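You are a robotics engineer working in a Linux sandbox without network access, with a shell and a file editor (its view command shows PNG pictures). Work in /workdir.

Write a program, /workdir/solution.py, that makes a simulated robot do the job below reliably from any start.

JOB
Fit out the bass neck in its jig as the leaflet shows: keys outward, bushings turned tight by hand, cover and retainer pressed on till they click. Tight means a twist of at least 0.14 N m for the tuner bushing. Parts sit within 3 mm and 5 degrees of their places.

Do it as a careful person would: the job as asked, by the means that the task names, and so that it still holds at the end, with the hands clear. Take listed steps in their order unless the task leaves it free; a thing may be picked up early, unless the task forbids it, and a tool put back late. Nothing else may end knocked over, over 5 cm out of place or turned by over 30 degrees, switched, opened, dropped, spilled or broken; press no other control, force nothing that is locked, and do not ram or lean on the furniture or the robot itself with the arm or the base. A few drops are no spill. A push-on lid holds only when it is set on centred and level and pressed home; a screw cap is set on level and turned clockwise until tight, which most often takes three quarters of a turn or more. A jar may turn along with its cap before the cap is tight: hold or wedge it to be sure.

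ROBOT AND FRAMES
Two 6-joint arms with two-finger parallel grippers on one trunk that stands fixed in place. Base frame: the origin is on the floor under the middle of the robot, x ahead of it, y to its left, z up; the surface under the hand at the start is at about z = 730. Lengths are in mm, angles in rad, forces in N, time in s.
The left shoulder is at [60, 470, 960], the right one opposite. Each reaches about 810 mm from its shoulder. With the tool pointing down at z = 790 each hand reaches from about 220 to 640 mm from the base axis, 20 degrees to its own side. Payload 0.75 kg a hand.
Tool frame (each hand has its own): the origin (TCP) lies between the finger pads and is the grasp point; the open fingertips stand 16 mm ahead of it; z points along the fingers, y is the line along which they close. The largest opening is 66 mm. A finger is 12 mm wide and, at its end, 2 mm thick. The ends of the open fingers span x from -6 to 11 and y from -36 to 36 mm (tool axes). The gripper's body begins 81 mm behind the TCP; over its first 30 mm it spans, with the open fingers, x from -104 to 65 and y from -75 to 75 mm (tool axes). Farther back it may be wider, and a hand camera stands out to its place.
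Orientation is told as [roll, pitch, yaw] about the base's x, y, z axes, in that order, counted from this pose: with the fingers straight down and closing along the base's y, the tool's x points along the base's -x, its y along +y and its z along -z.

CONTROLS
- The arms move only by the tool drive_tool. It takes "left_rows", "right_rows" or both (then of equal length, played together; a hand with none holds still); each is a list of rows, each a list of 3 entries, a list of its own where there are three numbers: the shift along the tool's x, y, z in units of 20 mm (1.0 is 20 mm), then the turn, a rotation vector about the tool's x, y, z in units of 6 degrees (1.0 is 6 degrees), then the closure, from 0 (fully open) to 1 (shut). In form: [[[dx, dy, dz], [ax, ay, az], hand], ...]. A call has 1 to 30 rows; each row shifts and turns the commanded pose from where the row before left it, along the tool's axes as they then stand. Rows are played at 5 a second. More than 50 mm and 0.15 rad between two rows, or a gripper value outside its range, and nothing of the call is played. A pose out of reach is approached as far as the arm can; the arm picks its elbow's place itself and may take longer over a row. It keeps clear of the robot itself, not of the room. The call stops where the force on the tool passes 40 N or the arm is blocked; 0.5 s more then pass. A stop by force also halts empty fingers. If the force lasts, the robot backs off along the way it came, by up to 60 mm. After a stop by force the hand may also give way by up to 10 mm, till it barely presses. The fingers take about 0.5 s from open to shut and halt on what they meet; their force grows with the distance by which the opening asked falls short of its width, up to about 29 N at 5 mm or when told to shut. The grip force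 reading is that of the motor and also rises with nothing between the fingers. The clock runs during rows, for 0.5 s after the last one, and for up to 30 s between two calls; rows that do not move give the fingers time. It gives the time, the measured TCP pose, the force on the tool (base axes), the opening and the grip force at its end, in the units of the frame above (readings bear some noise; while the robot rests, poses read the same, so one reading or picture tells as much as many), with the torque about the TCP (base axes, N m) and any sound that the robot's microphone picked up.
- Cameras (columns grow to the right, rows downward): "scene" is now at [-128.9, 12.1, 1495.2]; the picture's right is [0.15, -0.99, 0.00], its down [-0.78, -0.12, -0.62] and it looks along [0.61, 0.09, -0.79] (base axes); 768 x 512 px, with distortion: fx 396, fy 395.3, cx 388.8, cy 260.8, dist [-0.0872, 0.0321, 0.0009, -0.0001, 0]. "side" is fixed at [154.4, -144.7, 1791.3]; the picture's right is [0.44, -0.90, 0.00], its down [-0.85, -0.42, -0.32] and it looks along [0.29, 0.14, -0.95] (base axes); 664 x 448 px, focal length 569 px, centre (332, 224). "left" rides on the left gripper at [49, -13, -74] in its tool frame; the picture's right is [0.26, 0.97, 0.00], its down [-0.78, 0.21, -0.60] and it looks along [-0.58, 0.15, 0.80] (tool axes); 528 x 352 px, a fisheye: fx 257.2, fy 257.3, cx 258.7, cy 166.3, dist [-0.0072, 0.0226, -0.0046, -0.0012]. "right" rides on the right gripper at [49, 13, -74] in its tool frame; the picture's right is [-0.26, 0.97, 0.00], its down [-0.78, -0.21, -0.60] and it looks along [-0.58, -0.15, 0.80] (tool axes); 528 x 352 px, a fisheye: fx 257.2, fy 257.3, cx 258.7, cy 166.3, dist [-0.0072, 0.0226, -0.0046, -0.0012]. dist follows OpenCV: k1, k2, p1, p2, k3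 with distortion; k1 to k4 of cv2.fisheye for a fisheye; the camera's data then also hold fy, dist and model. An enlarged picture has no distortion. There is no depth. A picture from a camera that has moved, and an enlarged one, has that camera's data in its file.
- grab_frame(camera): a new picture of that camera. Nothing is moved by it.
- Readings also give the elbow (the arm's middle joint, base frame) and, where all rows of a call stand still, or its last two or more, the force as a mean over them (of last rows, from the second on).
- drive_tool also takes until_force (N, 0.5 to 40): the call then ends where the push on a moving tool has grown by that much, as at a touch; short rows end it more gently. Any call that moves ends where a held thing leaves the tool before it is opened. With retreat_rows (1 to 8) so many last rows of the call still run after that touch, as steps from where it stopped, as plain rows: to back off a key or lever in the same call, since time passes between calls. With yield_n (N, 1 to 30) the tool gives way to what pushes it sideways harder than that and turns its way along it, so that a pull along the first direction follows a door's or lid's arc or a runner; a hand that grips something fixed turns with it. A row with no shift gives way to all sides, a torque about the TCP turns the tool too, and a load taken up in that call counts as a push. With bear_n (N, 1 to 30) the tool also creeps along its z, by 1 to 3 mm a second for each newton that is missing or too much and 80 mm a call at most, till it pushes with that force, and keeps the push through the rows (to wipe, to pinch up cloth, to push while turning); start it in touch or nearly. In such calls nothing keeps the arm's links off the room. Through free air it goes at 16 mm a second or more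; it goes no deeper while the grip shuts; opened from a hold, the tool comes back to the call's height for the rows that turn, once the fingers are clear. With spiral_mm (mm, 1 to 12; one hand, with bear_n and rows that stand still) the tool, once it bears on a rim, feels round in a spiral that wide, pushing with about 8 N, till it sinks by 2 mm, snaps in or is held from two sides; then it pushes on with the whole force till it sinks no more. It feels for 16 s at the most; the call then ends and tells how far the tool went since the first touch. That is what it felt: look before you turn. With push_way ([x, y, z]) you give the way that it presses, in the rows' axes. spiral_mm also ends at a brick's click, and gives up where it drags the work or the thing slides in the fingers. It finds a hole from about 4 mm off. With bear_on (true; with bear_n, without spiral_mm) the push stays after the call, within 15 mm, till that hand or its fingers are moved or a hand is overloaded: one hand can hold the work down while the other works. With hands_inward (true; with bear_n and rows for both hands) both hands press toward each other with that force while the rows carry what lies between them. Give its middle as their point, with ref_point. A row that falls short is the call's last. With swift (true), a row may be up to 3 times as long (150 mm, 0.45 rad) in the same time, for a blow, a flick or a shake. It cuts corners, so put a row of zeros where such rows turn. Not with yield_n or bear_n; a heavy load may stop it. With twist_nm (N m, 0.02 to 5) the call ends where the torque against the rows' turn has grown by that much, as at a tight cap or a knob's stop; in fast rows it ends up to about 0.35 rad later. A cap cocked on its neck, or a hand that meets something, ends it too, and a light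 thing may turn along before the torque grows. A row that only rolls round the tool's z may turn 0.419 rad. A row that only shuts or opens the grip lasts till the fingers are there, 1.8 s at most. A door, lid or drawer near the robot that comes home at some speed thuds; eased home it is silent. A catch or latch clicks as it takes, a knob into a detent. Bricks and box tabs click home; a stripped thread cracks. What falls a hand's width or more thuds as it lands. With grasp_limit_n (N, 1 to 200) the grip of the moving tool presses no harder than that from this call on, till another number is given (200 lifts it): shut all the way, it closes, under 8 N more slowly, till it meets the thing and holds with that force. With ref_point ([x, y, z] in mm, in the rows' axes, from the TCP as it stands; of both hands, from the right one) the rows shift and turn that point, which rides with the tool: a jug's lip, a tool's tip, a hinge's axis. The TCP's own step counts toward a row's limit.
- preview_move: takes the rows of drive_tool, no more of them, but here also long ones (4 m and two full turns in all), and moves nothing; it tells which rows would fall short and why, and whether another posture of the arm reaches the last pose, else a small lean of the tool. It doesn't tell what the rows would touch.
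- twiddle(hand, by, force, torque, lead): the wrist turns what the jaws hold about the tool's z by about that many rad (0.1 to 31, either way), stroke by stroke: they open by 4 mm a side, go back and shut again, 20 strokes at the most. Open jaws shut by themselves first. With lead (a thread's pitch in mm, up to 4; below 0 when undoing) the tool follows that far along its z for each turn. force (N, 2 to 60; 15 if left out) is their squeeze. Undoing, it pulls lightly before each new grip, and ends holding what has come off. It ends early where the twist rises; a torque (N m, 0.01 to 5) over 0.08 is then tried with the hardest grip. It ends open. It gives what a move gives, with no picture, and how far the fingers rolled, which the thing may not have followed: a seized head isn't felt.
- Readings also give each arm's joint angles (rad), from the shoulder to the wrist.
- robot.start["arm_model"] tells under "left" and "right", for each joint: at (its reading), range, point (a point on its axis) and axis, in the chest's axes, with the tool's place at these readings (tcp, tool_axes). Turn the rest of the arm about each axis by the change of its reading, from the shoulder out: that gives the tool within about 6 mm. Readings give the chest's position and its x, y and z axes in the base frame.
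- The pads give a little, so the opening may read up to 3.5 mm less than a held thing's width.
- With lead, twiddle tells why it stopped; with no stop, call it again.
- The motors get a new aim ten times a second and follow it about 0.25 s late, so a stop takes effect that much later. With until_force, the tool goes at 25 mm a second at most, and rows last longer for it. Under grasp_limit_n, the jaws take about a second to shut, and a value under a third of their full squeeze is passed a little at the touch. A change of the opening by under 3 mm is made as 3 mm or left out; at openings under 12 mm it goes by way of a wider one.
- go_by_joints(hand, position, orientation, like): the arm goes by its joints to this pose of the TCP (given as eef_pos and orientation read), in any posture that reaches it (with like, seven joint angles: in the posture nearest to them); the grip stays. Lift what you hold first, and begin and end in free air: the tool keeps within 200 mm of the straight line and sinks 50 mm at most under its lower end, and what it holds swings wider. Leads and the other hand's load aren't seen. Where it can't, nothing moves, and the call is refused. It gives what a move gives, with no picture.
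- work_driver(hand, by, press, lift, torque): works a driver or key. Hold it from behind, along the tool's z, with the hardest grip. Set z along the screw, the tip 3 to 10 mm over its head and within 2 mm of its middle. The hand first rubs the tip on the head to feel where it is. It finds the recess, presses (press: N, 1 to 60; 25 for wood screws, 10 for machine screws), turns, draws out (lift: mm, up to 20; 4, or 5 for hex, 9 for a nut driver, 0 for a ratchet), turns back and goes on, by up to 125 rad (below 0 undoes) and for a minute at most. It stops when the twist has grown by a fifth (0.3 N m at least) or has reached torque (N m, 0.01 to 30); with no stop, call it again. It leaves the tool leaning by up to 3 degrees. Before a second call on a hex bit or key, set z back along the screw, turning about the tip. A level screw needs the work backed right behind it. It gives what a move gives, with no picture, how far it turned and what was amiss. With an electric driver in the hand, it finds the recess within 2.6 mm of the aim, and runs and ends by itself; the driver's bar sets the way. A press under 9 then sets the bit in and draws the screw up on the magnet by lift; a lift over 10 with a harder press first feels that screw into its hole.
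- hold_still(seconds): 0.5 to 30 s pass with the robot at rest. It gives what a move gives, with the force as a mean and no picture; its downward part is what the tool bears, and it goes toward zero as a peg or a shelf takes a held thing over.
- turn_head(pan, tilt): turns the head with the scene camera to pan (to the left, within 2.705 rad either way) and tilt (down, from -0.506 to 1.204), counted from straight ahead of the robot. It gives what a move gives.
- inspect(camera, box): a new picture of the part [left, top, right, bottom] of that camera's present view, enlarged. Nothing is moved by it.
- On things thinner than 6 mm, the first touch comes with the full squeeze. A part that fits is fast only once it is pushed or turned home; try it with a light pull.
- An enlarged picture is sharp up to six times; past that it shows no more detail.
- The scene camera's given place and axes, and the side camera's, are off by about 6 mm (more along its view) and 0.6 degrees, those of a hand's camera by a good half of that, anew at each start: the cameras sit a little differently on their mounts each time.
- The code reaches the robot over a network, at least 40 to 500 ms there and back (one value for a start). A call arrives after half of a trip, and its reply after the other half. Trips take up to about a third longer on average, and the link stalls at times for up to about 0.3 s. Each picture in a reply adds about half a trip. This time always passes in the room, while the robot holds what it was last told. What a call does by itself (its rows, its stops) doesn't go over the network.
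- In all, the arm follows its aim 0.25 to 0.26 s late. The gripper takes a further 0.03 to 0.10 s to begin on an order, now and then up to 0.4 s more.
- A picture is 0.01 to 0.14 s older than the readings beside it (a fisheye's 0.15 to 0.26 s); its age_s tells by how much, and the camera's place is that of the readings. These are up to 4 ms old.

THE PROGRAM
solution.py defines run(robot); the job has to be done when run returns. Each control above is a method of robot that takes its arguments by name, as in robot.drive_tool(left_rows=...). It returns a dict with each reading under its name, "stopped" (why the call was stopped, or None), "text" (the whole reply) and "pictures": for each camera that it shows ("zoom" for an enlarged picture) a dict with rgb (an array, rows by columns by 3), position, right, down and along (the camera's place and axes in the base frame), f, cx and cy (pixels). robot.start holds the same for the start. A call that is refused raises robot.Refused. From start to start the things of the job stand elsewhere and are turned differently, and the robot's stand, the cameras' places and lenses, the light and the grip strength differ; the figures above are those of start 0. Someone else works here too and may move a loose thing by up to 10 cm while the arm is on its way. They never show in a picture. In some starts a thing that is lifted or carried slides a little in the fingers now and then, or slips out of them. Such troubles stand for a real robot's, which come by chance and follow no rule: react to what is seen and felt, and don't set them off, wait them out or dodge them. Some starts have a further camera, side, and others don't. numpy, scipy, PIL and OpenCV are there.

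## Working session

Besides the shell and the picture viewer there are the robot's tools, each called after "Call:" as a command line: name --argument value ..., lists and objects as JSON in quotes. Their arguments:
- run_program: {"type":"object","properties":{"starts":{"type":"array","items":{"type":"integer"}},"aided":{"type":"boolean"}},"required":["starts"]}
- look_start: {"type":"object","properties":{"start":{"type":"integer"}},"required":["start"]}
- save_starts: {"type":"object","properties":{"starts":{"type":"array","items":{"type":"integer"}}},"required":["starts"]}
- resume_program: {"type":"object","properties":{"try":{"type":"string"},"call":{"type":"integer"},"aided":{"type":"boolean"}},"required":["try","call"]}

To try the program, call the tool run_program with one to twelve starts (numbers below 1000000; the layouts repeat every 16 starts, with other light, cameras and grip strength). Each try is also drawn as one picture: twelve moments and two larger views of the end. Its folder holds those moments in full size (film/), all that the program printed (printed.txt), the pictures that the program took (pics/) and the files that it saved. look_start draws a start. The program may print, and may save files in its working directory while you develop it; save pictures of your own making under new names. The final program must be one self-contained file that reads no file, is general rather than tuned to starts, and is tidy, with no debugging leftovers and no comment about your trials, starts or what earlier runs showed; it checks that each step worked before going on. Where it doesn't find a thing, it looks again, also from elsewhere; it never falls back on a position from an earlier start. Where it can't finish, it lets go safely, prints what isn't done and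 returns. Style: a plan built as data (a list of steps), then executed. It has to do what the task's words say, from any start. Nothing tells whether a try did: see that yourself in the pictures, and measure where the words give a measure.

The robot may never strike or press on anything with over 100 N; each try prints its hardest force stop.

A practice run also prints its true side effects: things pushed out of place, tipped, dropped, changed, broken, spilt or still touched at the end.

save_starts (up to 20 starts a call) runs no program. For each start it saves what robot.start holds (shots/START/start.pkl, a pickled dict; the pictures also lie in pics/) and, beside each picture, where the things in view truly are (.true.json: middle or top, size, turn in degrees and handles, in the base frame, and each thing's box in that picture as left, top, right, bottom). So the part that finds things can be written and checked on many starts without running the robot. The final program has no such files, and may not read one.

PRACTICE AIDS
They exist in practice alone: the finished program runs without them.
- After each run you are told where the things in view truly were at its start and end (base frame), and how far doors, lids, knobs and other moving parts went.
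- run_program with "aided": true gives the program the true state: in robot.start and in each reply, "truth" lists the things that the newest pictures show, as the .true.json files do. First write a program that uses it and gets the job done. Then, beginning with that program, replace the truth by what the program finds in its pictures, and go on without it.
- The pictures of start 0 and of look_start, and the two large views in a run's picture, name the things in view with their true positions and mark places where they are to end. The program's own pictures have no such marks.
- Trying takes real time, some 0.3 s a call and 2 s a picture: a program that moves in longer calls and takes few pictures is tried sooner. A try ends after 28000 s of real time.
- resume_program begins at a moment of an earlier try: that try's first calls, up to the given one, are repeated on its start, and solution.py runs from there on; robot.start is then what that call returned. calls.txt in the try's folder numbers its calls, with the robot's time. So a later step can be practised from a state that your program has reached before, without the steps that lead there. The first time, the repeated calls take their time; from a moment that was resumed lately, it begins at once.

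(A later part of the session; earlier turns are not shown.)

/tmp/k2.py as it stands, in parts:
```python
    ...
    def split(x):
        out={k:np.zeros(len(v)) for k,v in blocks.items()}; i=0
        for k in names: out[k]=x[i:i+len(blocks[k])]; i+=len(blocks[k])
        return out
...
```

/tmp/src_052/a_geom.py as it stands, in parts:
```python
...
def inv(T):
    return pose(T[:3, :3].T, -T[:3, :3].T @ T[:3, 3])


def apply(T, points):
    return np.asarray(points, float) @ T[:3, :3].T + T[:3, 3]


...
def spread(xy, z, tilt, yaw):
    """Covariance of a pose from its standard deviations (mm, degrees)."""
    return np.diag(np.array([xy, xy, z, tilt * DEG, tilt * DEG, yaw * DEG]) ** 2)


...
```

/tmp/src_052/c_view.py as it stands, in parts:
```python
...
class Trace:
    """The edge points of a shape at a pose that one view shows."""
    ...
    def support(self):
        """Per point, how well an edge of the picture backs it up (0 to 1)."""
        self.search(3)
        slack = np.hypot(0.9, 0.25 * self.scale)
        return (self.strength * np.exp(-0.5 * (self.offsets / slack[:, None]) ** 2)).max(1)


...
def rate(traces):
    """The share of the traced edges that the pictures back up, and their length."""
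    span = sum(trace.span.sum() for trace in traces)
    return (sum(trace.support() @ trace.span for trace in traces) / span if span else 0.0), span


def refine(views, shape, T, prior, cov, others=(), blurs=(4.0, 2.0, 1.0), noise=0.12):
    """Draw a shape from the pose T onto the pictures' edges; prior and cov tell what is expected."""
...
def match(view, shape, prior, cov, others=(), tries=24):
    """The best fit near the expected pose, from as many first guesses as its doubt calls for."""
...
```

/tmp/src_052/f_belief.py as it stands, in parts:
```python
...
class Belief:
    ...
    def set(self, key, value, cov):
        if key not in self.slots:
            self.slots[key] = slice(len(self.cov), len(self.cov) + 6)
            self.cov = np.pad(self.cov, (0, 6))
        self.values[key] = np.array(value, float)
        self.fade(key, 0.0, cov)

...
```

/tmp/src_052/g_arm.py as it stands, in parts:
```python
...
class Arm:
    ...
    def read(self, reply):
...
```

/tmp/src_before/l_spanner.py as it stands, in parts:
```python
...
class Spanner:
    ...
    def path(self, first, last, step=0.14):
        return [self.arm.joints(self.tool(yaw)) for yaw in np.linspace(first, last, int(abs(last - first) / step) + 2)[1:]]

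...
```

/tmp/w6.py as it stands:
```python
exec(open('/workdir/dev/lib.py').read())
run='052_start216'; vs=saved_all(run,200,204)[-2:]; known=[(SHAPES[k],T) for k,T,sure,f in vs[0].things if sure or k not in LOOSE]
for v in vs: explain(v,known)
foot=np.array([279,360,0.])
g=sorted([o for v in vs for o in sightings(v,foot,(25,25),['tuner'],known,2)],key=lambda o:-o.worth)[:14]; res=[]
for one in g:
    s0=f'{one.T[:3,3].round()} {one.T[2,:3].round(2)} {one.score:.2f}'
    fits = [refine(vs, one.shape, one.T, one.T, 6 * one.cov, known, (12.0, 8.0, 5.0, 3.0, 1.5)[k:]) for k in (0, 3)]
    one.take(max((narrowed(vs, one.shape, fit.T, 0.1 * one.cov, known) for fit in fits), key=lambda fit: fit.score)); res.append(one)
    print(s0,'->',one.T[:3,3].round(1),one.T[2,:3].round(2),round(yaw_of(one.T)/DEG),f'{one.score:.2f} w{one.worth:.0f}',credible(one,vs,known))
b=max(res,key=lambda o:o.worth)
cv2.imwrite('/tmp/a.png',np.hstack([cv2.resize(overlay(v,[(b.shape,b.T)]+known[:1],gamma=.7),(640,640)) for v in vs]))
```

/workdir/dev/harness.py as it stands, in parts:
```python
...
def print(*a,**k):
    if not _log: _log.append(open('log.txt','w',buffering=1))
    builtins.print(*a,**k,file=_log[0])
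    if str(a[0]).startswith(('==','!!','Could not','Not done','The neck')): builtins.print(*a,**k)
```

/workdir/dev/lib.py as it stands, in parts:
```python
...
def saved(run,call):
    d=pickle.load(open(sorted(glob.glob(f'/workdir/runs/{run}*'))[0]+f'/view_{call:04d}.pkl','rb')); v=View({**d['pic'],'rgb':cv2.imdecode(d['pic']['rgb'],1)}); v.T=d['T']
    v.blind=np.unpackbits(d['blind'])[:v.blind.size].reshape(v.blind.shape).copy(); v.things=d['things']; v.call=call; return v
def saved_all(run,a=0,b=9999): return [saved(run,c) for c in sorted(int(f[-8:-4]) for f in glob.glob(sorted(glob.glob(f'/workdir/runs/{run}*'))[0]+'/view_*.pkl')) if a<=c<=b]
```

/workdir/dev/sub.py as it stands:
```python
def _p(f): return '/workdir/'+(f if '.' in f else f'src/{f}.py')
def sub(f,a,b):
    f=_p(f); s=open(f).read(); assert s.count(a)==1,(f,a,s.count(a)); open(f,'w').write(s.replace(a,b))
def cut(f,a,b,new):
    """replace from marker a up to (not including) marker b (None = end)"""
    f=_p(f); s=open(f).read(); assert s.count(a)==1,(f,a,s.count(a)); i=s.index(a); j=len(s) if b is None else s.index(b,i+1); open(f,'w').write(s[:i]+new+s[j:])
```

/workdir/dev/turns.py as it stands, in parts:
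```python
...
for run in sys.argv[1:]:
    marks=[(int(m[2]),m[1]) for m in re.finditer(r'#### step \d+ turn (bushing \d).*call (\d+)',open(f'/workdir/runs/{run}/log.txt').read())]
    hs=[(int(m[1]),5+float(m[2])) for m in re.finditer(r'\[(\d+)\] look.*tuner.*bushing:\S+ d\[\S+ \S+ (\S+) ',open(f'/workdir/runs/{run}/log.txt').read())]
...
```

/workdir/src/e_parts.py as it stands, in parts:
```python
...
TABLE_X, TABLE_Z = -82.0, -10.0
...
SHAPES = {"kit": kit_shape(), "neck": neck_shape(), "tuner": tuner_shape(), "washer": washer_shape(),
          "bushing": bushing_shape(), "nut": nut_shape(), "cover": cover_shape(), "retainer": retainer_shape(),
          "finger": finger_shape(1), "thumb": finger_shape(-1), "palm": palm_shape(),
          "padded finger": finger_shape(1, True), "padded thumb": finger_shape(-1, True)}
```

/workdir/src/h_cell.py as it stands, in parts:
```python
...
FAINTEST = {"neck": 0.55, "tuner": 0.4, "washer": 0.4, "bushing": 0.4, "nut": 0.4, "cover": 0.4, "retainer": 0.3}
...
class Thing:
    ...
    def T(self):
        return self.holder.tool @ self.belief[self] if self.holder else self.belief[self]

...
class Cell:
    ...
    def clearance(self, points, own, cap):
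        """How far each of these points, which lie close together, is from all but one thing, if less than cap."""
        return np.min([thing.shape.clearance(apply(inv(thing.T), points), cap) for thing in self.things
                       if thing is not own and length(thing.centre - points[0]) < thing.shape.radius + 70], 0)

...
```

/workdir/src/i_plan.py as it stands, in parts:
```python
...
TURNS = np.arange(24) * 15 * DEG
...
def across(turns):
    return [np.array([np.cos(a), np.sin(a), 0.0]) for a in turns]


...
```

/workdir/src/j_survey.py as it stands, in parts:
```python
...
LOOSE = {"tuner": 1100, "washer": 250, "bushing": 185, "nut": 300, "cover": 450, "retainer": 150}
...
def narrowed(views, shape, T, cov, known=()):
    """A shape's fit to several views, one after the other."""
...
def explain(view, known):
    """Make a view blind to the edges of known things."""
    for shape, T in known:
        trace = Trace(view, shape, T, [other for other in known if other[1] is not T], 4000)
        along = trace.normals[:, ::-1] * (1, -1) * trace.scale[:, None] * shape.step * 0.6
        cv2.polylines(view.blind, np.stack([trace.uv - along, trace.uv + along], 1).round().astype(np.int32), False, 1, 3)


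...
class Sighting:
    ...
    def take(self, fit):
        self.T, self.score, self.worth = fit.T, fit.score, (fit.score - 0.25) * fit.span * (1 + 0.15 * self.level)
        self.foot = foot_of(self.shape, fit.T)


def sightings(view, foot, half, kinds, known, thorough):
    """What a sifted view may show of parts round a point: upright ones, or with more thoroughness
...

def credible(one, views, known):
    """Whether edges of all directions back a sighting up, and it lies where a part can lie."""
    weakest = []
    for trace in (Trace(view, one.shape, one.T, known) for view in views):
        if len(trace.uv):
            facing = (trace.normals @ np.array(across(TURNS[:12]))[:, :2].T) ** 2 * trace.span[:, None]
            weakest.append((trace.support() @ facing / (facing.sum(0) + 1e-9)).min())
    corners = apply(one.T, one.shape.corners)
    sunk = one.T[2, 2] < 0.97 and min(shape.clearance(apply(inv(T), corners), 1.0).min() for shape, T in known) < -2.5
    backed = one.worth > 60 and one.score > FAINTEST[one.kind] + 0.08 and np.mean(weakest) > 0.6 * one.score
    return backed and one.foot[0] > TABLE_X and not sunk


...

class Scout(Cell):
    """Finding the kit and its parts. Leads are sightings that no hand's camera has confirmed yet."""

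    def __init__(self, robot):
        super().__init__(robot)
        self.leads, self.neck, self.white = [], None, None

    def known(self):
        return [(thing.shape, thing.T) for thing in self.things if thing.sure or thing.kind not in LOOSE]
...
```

View /tmp/a.png

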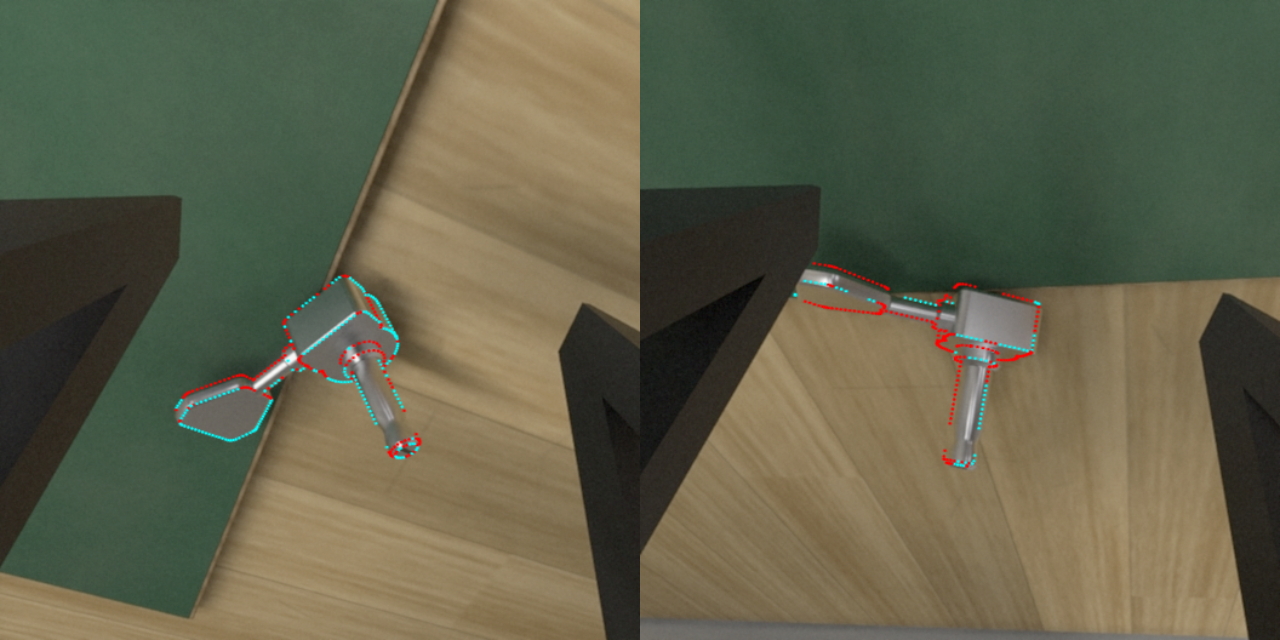

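```bash
cd /workdir && cat > /tmp/ed4.py <<'E'
exec(open('/workdir/dev/sub.py').read())
cut('j_survey','def credible(','class Scout','''def credible(one, views, known, least):
    """Whether a sighting lies where a part can lie, and edges of all directions back it up in views
    whose cameras may each be a little off."""
    corners = apply(one.T, one.shape.corners)
    sunk = one.T[2, 2] < 0.97 and min(shape.clearance(apply(inv(T), corners), 1.0).min() for shape, T in known) < -2.5
    if sunk or one.worth < 60 or one.score < least - 0.12 or one.foot[0] < TABLE_X:
        return False
    slack = spread(1.5, 1.5, 0.3, 0.3) * (one.shape.radius / 35) ** 2
    traces = [Trace(view, one.shape, match(view, one.shape, one.T, slack, known).T, known) for view in views]
    traces, weakest = [trace for trace in traces if len(trace.uv)], []
    for trace in traces:
        facing = (trace.normals @ np.array(across(TURNS[:12]))[:, :2].T) ** 2 * trace.span[:, None]
        weakest.append((trace.support() @ facing / (facing.sum(0) + 1e-9)).min())
    score = rate(traces)[0]
    return score > least and np.mean(weakest) > 0.6 * score


def identified(views, foot, expected, others, known):
    """The part that several views show best round a point, be it of the expected kind or of another."""
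    seen = []
    for kinds in ([expected], others):
        guesses = [one for view in views for one in sightings(view, foot, (25, 25), kinds, known, 2)]
        for one in sorted(guesses, key=lambda one: -one.worth)[:14]:
            fits = [refine(views, one.shape, one.T, one.T, 6 * one.cov, known, (12.0, 8.0, 5.0, 3.0, 1.5)[k:]) for k in (0, 3)]
            one.take(max((narrowed(views, one.shape, fit.T, 0.1 * one.cov, known) for fit in fits), key=lambda fit: fit.score))
            if credible(one, views, known, FAINTEST[one.kind] + 0.08 if one.kind == expected else 0.53):
                seen.append(one)
        seen.sort(key=lambda one: -one.worth * (1.5 if one.kind == expected else 1))
        if seen and (seen[0].score > 0.55 or seen[0].worth > 200):
            break
    return seen


''')
E
python /tmp/ed4.py; sed -i 's/credible(one,vs,known))/credible(one,vs,known,.48))/' /tmp/w6.py; python /tmp/w6.py | head -4
cat > dev/idt.py <<'E'
# offline re-identification of all two-view examinations of some runs: idt.py GLOB part(0/1)
exec(open('/workdir/dev/lib.py').read())
keep=[];seenk=set()
for run in sorted(glob.glob('/workdir/runs/'+sys.argv[1])):
    for m in re.finditer(r"\[(\d+)\] examine (\w+) \[(.*?)\] -> (.*?) calls (\d+) cpu (\S+)",open(run+'/log.txt').read()):
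        foot=np.array(m[3].split(),float); k=(run,m[2],tuple((foot[:2]//25).astype(int)))
        if float(m[6])>4.5 and k not in seenk and not ('216' in run and int(m[1])>330): keep.append((os.path.basename(run),int(m[1]),m[2],foot,re.sub(r'array|\s+','',m[4])[:62]))
        seenk.add(k)
print(len(keep))
for run,c,kind,foot,old in keep[int(sys.argv[2])::2]:
    vs=[v for v in saved_all(run,c-3,c)][-2:]
    if len(vs)<2: continue
    known=[(SHAPES[k],T) for k,T,sure,f in vs[0].things if sure or k not in LOOSE]
    for v in vs: explain(v,known)
    t0=time.time(); s=identified(vs,foot,kind,[k for k in LOOSE if k!=kind],known)
    print(run[9:],c,kind,foot,'old',old,' NEW',*[f'{o.kind} {o.T[:3,3].round(1)} {o.T[2,:3].round(2)} {o.score:.2f} w{o.worth:.0f}' for o in s[:1]],flush=True)
E
(timeout 560 python dev/idt.py '052_*' 0 > /tmp/i0.txt 2>&1 &); timeout 540 python dev/idt.py '052_*' 1 > /tmp/i1.txt 2>&1; cat /tmp/i0.txt /tmp/i1.txt | cut -c1-200
```

```text
[280. 359.  -5.] [ 0.13 -0.51  0.85] 0.53 -> [280.2 358.7  -5.1] [ 0.13 -0.51  0.85] -31 0.45 w267 False
[280. 359.  -5.] [ 0.13 -0.51  0.85] 0.52 -> [280.2 358.7  -5.1] [ 0.13 -0.51  0.85] -31 0.45 w269 False
[278. 360.  -4.] [-0.   -0.51  0.86] 0.36 -> [280.2 358.7  -5.2] [ 0.13 -0.51  0.85] -31 0.45 w267 False
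[236. 334.   5.] [-0.33 -0.94  0.06] 0.34 -> [236.1 333.8   5.5] [-0.34 -0.94  0.06] 20 0.23 w-18 False
43
208 68 retainer [109.  84.   0.] old []['kit:0.87/721']  NEW
210 245 tuner [260. 321.   1.] old [('tuner',([282.4,324.9,-0.1]),'up',([-0.,0.,1.]),-153)]['tune  NEW tuner [282.3 325.1  -0.3] [ 0. -0.  1.] 0.66 w624
210 804 cover [ -42. -425.   -0.] old [('cover',([-41.4,-423.9,0.5]),'up',([-0.01,0.,1.]),-82)]['cov  NEW cover [ -41.5 -424.1    0.5] [-0.01  0.    1.  ] 0.73 w428
210 953 cover [   5. -174.   -0.] old [('cover',([6.2,-172.8,-0.3]),'up',([-0.01,0.,1.]),5)]['cover:  NEW cover [   5.7 -172.9   -0.3] [-0.01  0.    1.  ] 0.74 w397
211 266 tuner [240. 351.   0.] old [('tuner',([245.8,356.6,-3.2]),'up',([0.44,0.08,0.89]),-99)]['  NEW tuner [245.8 357.   -3.5] [0.44 0.08 0.89] 0.59 w515
211 968 cover [ -44. -471.   -0.] old [('cover',([-43.6,-470.,0.3]),'up',([0.03,-0.,1.]),43)]['cover  NEW cover [ -43.6 -470.     0.2] [ 0.03 -0.    1.  ] 0.66 w318
212 68 retainer [109.  75.   0.] old []['kit:0.85/744']  NEW
214 803 bushing [ 176. -496.  -10.] old [('bushing',([175.7,-495.7,-9.7]),'up',([0.01,0.,1.]),88)]['bu  NEW bushing [ 175.7 -495.9   -9.7] [ 0. -0.  1.] 0.69 w428
215 251 tuner [242. 332.  -1.] old [('tuner',([247.5,352.1,-0.1]),'up',([0.,0.,1.]),-92)]['tuner:  NEW tuner [247.3 352.   -0.1] [ 0. -0.  1.] 0.71 w770
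215 318 tuner [ 72. -31.   0.] old [('tuner',([84.4,-33.7,23.7]),'up',([0.09,0.92,-0.38]),-122)][  NEW tuner [ 84.  -33.9  24.1] [ 0.08  0.92 -0.38] 0.59 w547
216 240 bushing [109.  74.   0.] old []['kit:0.82/786']  NEW
216 248 nut [309. 391. -10.] old [][]  NEW
216 310 tuner [ -17. -517.   -9.] old [('nut',([9.4,-497.9,-10.]),'up',([-0.01,0.07,1.]),2)]['nut:0.  NEW nut [   9.4 -497.2   -9.6] [-0.01  0.13  0.99] 0.60 w299
216 318 tuner [ 303. -507.  -12.] old []['kit:0.98/126']  NEW
216 330 tuner [ 119. -508.  -13.] old []['neck:0.83/374']  NEW
219 177 tuner [261. 324.   1.] old [('tuner',([254.3,303.2,0.4]),'up',([-0.,0.,1.]),87)]['tuner:0  NEW tuner [254.4 303.8  -0.3] [-0.  0.  1.] 0.59 w512
219 828 cover [  -4. -419.   -0.] old [('cover',([-3.7,-419.2,0.4]),'up',([-0.01,0.02,1.]),-63)]['co  NEW cover [  -3.6 -419.2    0.4] [-0.01  0.02  1.  ] 0.69 w358
220 255 tuner [291. 337.   3.] old [('tuner',([286.1,316.8,0.3]),'up',([-0.01,-0.,1.]),88)]['tune  NEW tuner [286.3 316.9   0.2] [-0.01 -0.    1.  ] 0.59 w496
43
208 559 washer [ 143. -172.   42.] old []['neck:0.80/1660']  NEW
210 724 bushing [  85. -480.   -0.] old [('bushing',([84.6,-479.6,0.3]),'up',([-0.,0.02,1.]),56)]['bus  NEW bushing [  84.6 -479.8    0.4] [-0.01 -0.01  1.  ] 0.75 w495
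210 885 cover [   3. -176.    0.] old [('cover',([5.5,-176.2,-0.3]),'up',([-0.01,0.01,1.]),4)]['cove  NEW cover [   4.9 -176.4   -0.3] [-0.01  0.01  1.  ] 0.72 w387
211 186 tuner [320. 328.   1.] old [('tuner',([323.5,305.,0.7]),'up',([-0.01,-0.,1.]),114)]['tune  NEW tuner [323.7 305.7   0. ] [ 0. -0.  1.] 0.57 w535
211 747 bushing [ 140. -488.   -1.] old [('bushing',([139.7,-486.7,-0.1]),'up',([0.01,0.,1.]),108)]['b  NEW bushing [ 139.8 -486.7   -0.1] [-0.01 -0.01  1.  ] 0.72 w455
211 1022 retainer [  50. -495.    0.] old [('retainer',([47.6,-491.7,-8.2]),'up',([0.01,0.02,1.]),56)]['  NEW retainer [  47.6 -491.7   -8.4] [-0.01  0.02  1.  ] 0.68 w170
214 723 bushing [ 114. -487.   -1.] old [('bushing',([113.4,-485.9,0.4]),'up',([0.01,-0.,1.]),-173)]['  NEW bushing [ 113.4 -486.     0.4] [-0.01  0.01  1.  ] 0.72 w465
215 68 bushing [109.  74.   0.] old []['kit:0.88/718']  NEW
215 286 tuner [  80. -120.   -0.] old []['neck:0.80/1037']  NEW
216 204 tuner [279. 360.   0.] old [][]  NEW
216 244 bushing [328. 337.   0.] old []['kit:0.78/129']  NEW
216 304 tuner [ 75. 371. -14.] old []['neck:0.79/127']  NEW
216 314 tuner [ 229. -508.   -9.] old []['kit:0.76/389']  NEW
216 324 tuner [-62. 371. -15.] old []['neck:0.86/721']  NEW
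218 742 bushing [ 191. -498.  -11.] old [('bushing',([190.6,-496.9,-9.6]),'up',([0.02,-0.01,1.]),-121)  NEW bushing [ 190.6 -496.9   -9.6] [-0.02 -0.    1.  ] 0.69 w410
219 728 nut [ -59. -432.    2.] old [('nut',([-58.,-432.,0.8]),'up',([0.,0.06,1.]),-33)]['nut:0.76  NEW nut [ -58.  -432.1    0.8] [-0.   -0.05  1.  ] 0.77 w469
219 879 retainer [   0. -300.    0.] old [('retainer',([4.2,-308.3,7.7]),'up',([1.,-0.01,0.01]),-62)]['  NEW retainer [   4.6 -308.4    7.7] [ 1.   -0.01  0.01] 0.41 w89
220 975 cover [  14. -501.  -10.] old [('cover',([13.7,-498.6,-8.4]),'up',([0.03,0.23,0.97]),0)]['co  NEW cover [  13.8 -499.6   -8. ] [0.03 0.15 0.99] 0.68 w351
221 87 tuner [130. -44.  12.] old []['kit:0.92/438']  NEW
221 285 tuner [225.  -3.   0.] old [('tuner',([202.,13.1,15.1]),'up',([-0.19,-0.97,-0.17]),-92)][  NEW tuner [202.1  12.8  14.9] [-0.19 -0.97 -0.16] 0.54 w325
222 680 bushing [ 102. -487.   -0.] old [('bushing',([101.5,-485.7,0.1]),'up',([0.01,0.,1.]),127)]['bu  NEW bushing [ 101.4 -485.8    0.1] [-0.    0.01  1.  ] 0.74 w471
```

```bash
cd /workdir; ls; wc -l src/*.py; cat /tmp/w6.py
```

```text
dev
pics
runs
shots
solution.py
src
start0
   122 src/a_geom.py
   142 src/b_shape.py
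   175 src/c_view.py
    72 src/d_kin.py
   150 src/e_parts.py
    52 src/f_belief.py
   211 src/g_arm.py
   290 src/h_cell.py
   218 src/i_plan.py
   401 src/j_survey.py
   216 src/k_hands.py
   126 src/l_spanner.py
   237 src/m_job.py
    44 src/n_run.py
  2456 total
exec(open('/workdir/dev/lib.py').read())
run='052_start216'; vs=saved_all(run,200,204)[-2:]; known=[(SHAPES[k],T) for k,T,sure,f in vs[0].things if sure or k not in LOOSE]
for v in vs: explain(v,known)
foot=np.array([279,360,0.])
g=sorted([o for v in vs for o in sightings(v,foot,(25,25),['tuner'],known,2)],key=lambda o:-o.worth)[:14]; res=[]
for one in g:
    s0=f'{one.T[:3,3].round()} {one.T[2,:3].round(2)} {one.score:.2f}'
    fits = [refine(vs, one.shape, one.T, one.T, 6 * one.cov, known, (12.0, 8.0, 5.0, 3.0, 1.5)[k:]) for k in (0, 3)]
    one.take(max((narrowed(vs, one.shape, fit.T, 0.1 * one.cov, known) for fit in fits), key=lambda fit: fit.score)); res.append(one)
    print(s0,'->',one.T[:3,3].round(1),one.T[2,:3].round(2),round(yaw_of(one.T)/DEG),f'{one.score:.2f} w{one.worth:.0f}',credible(one,vs,known,.48))
b=max(res,key=lambda o:o.worth)
cv2.imwrite('/tmp/a.png',np.hstack([cv2.resize(overlay(v,[(b.shape,b.T)]+known[:1],gamma=.7),(640,640)) for v in vs]))
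```

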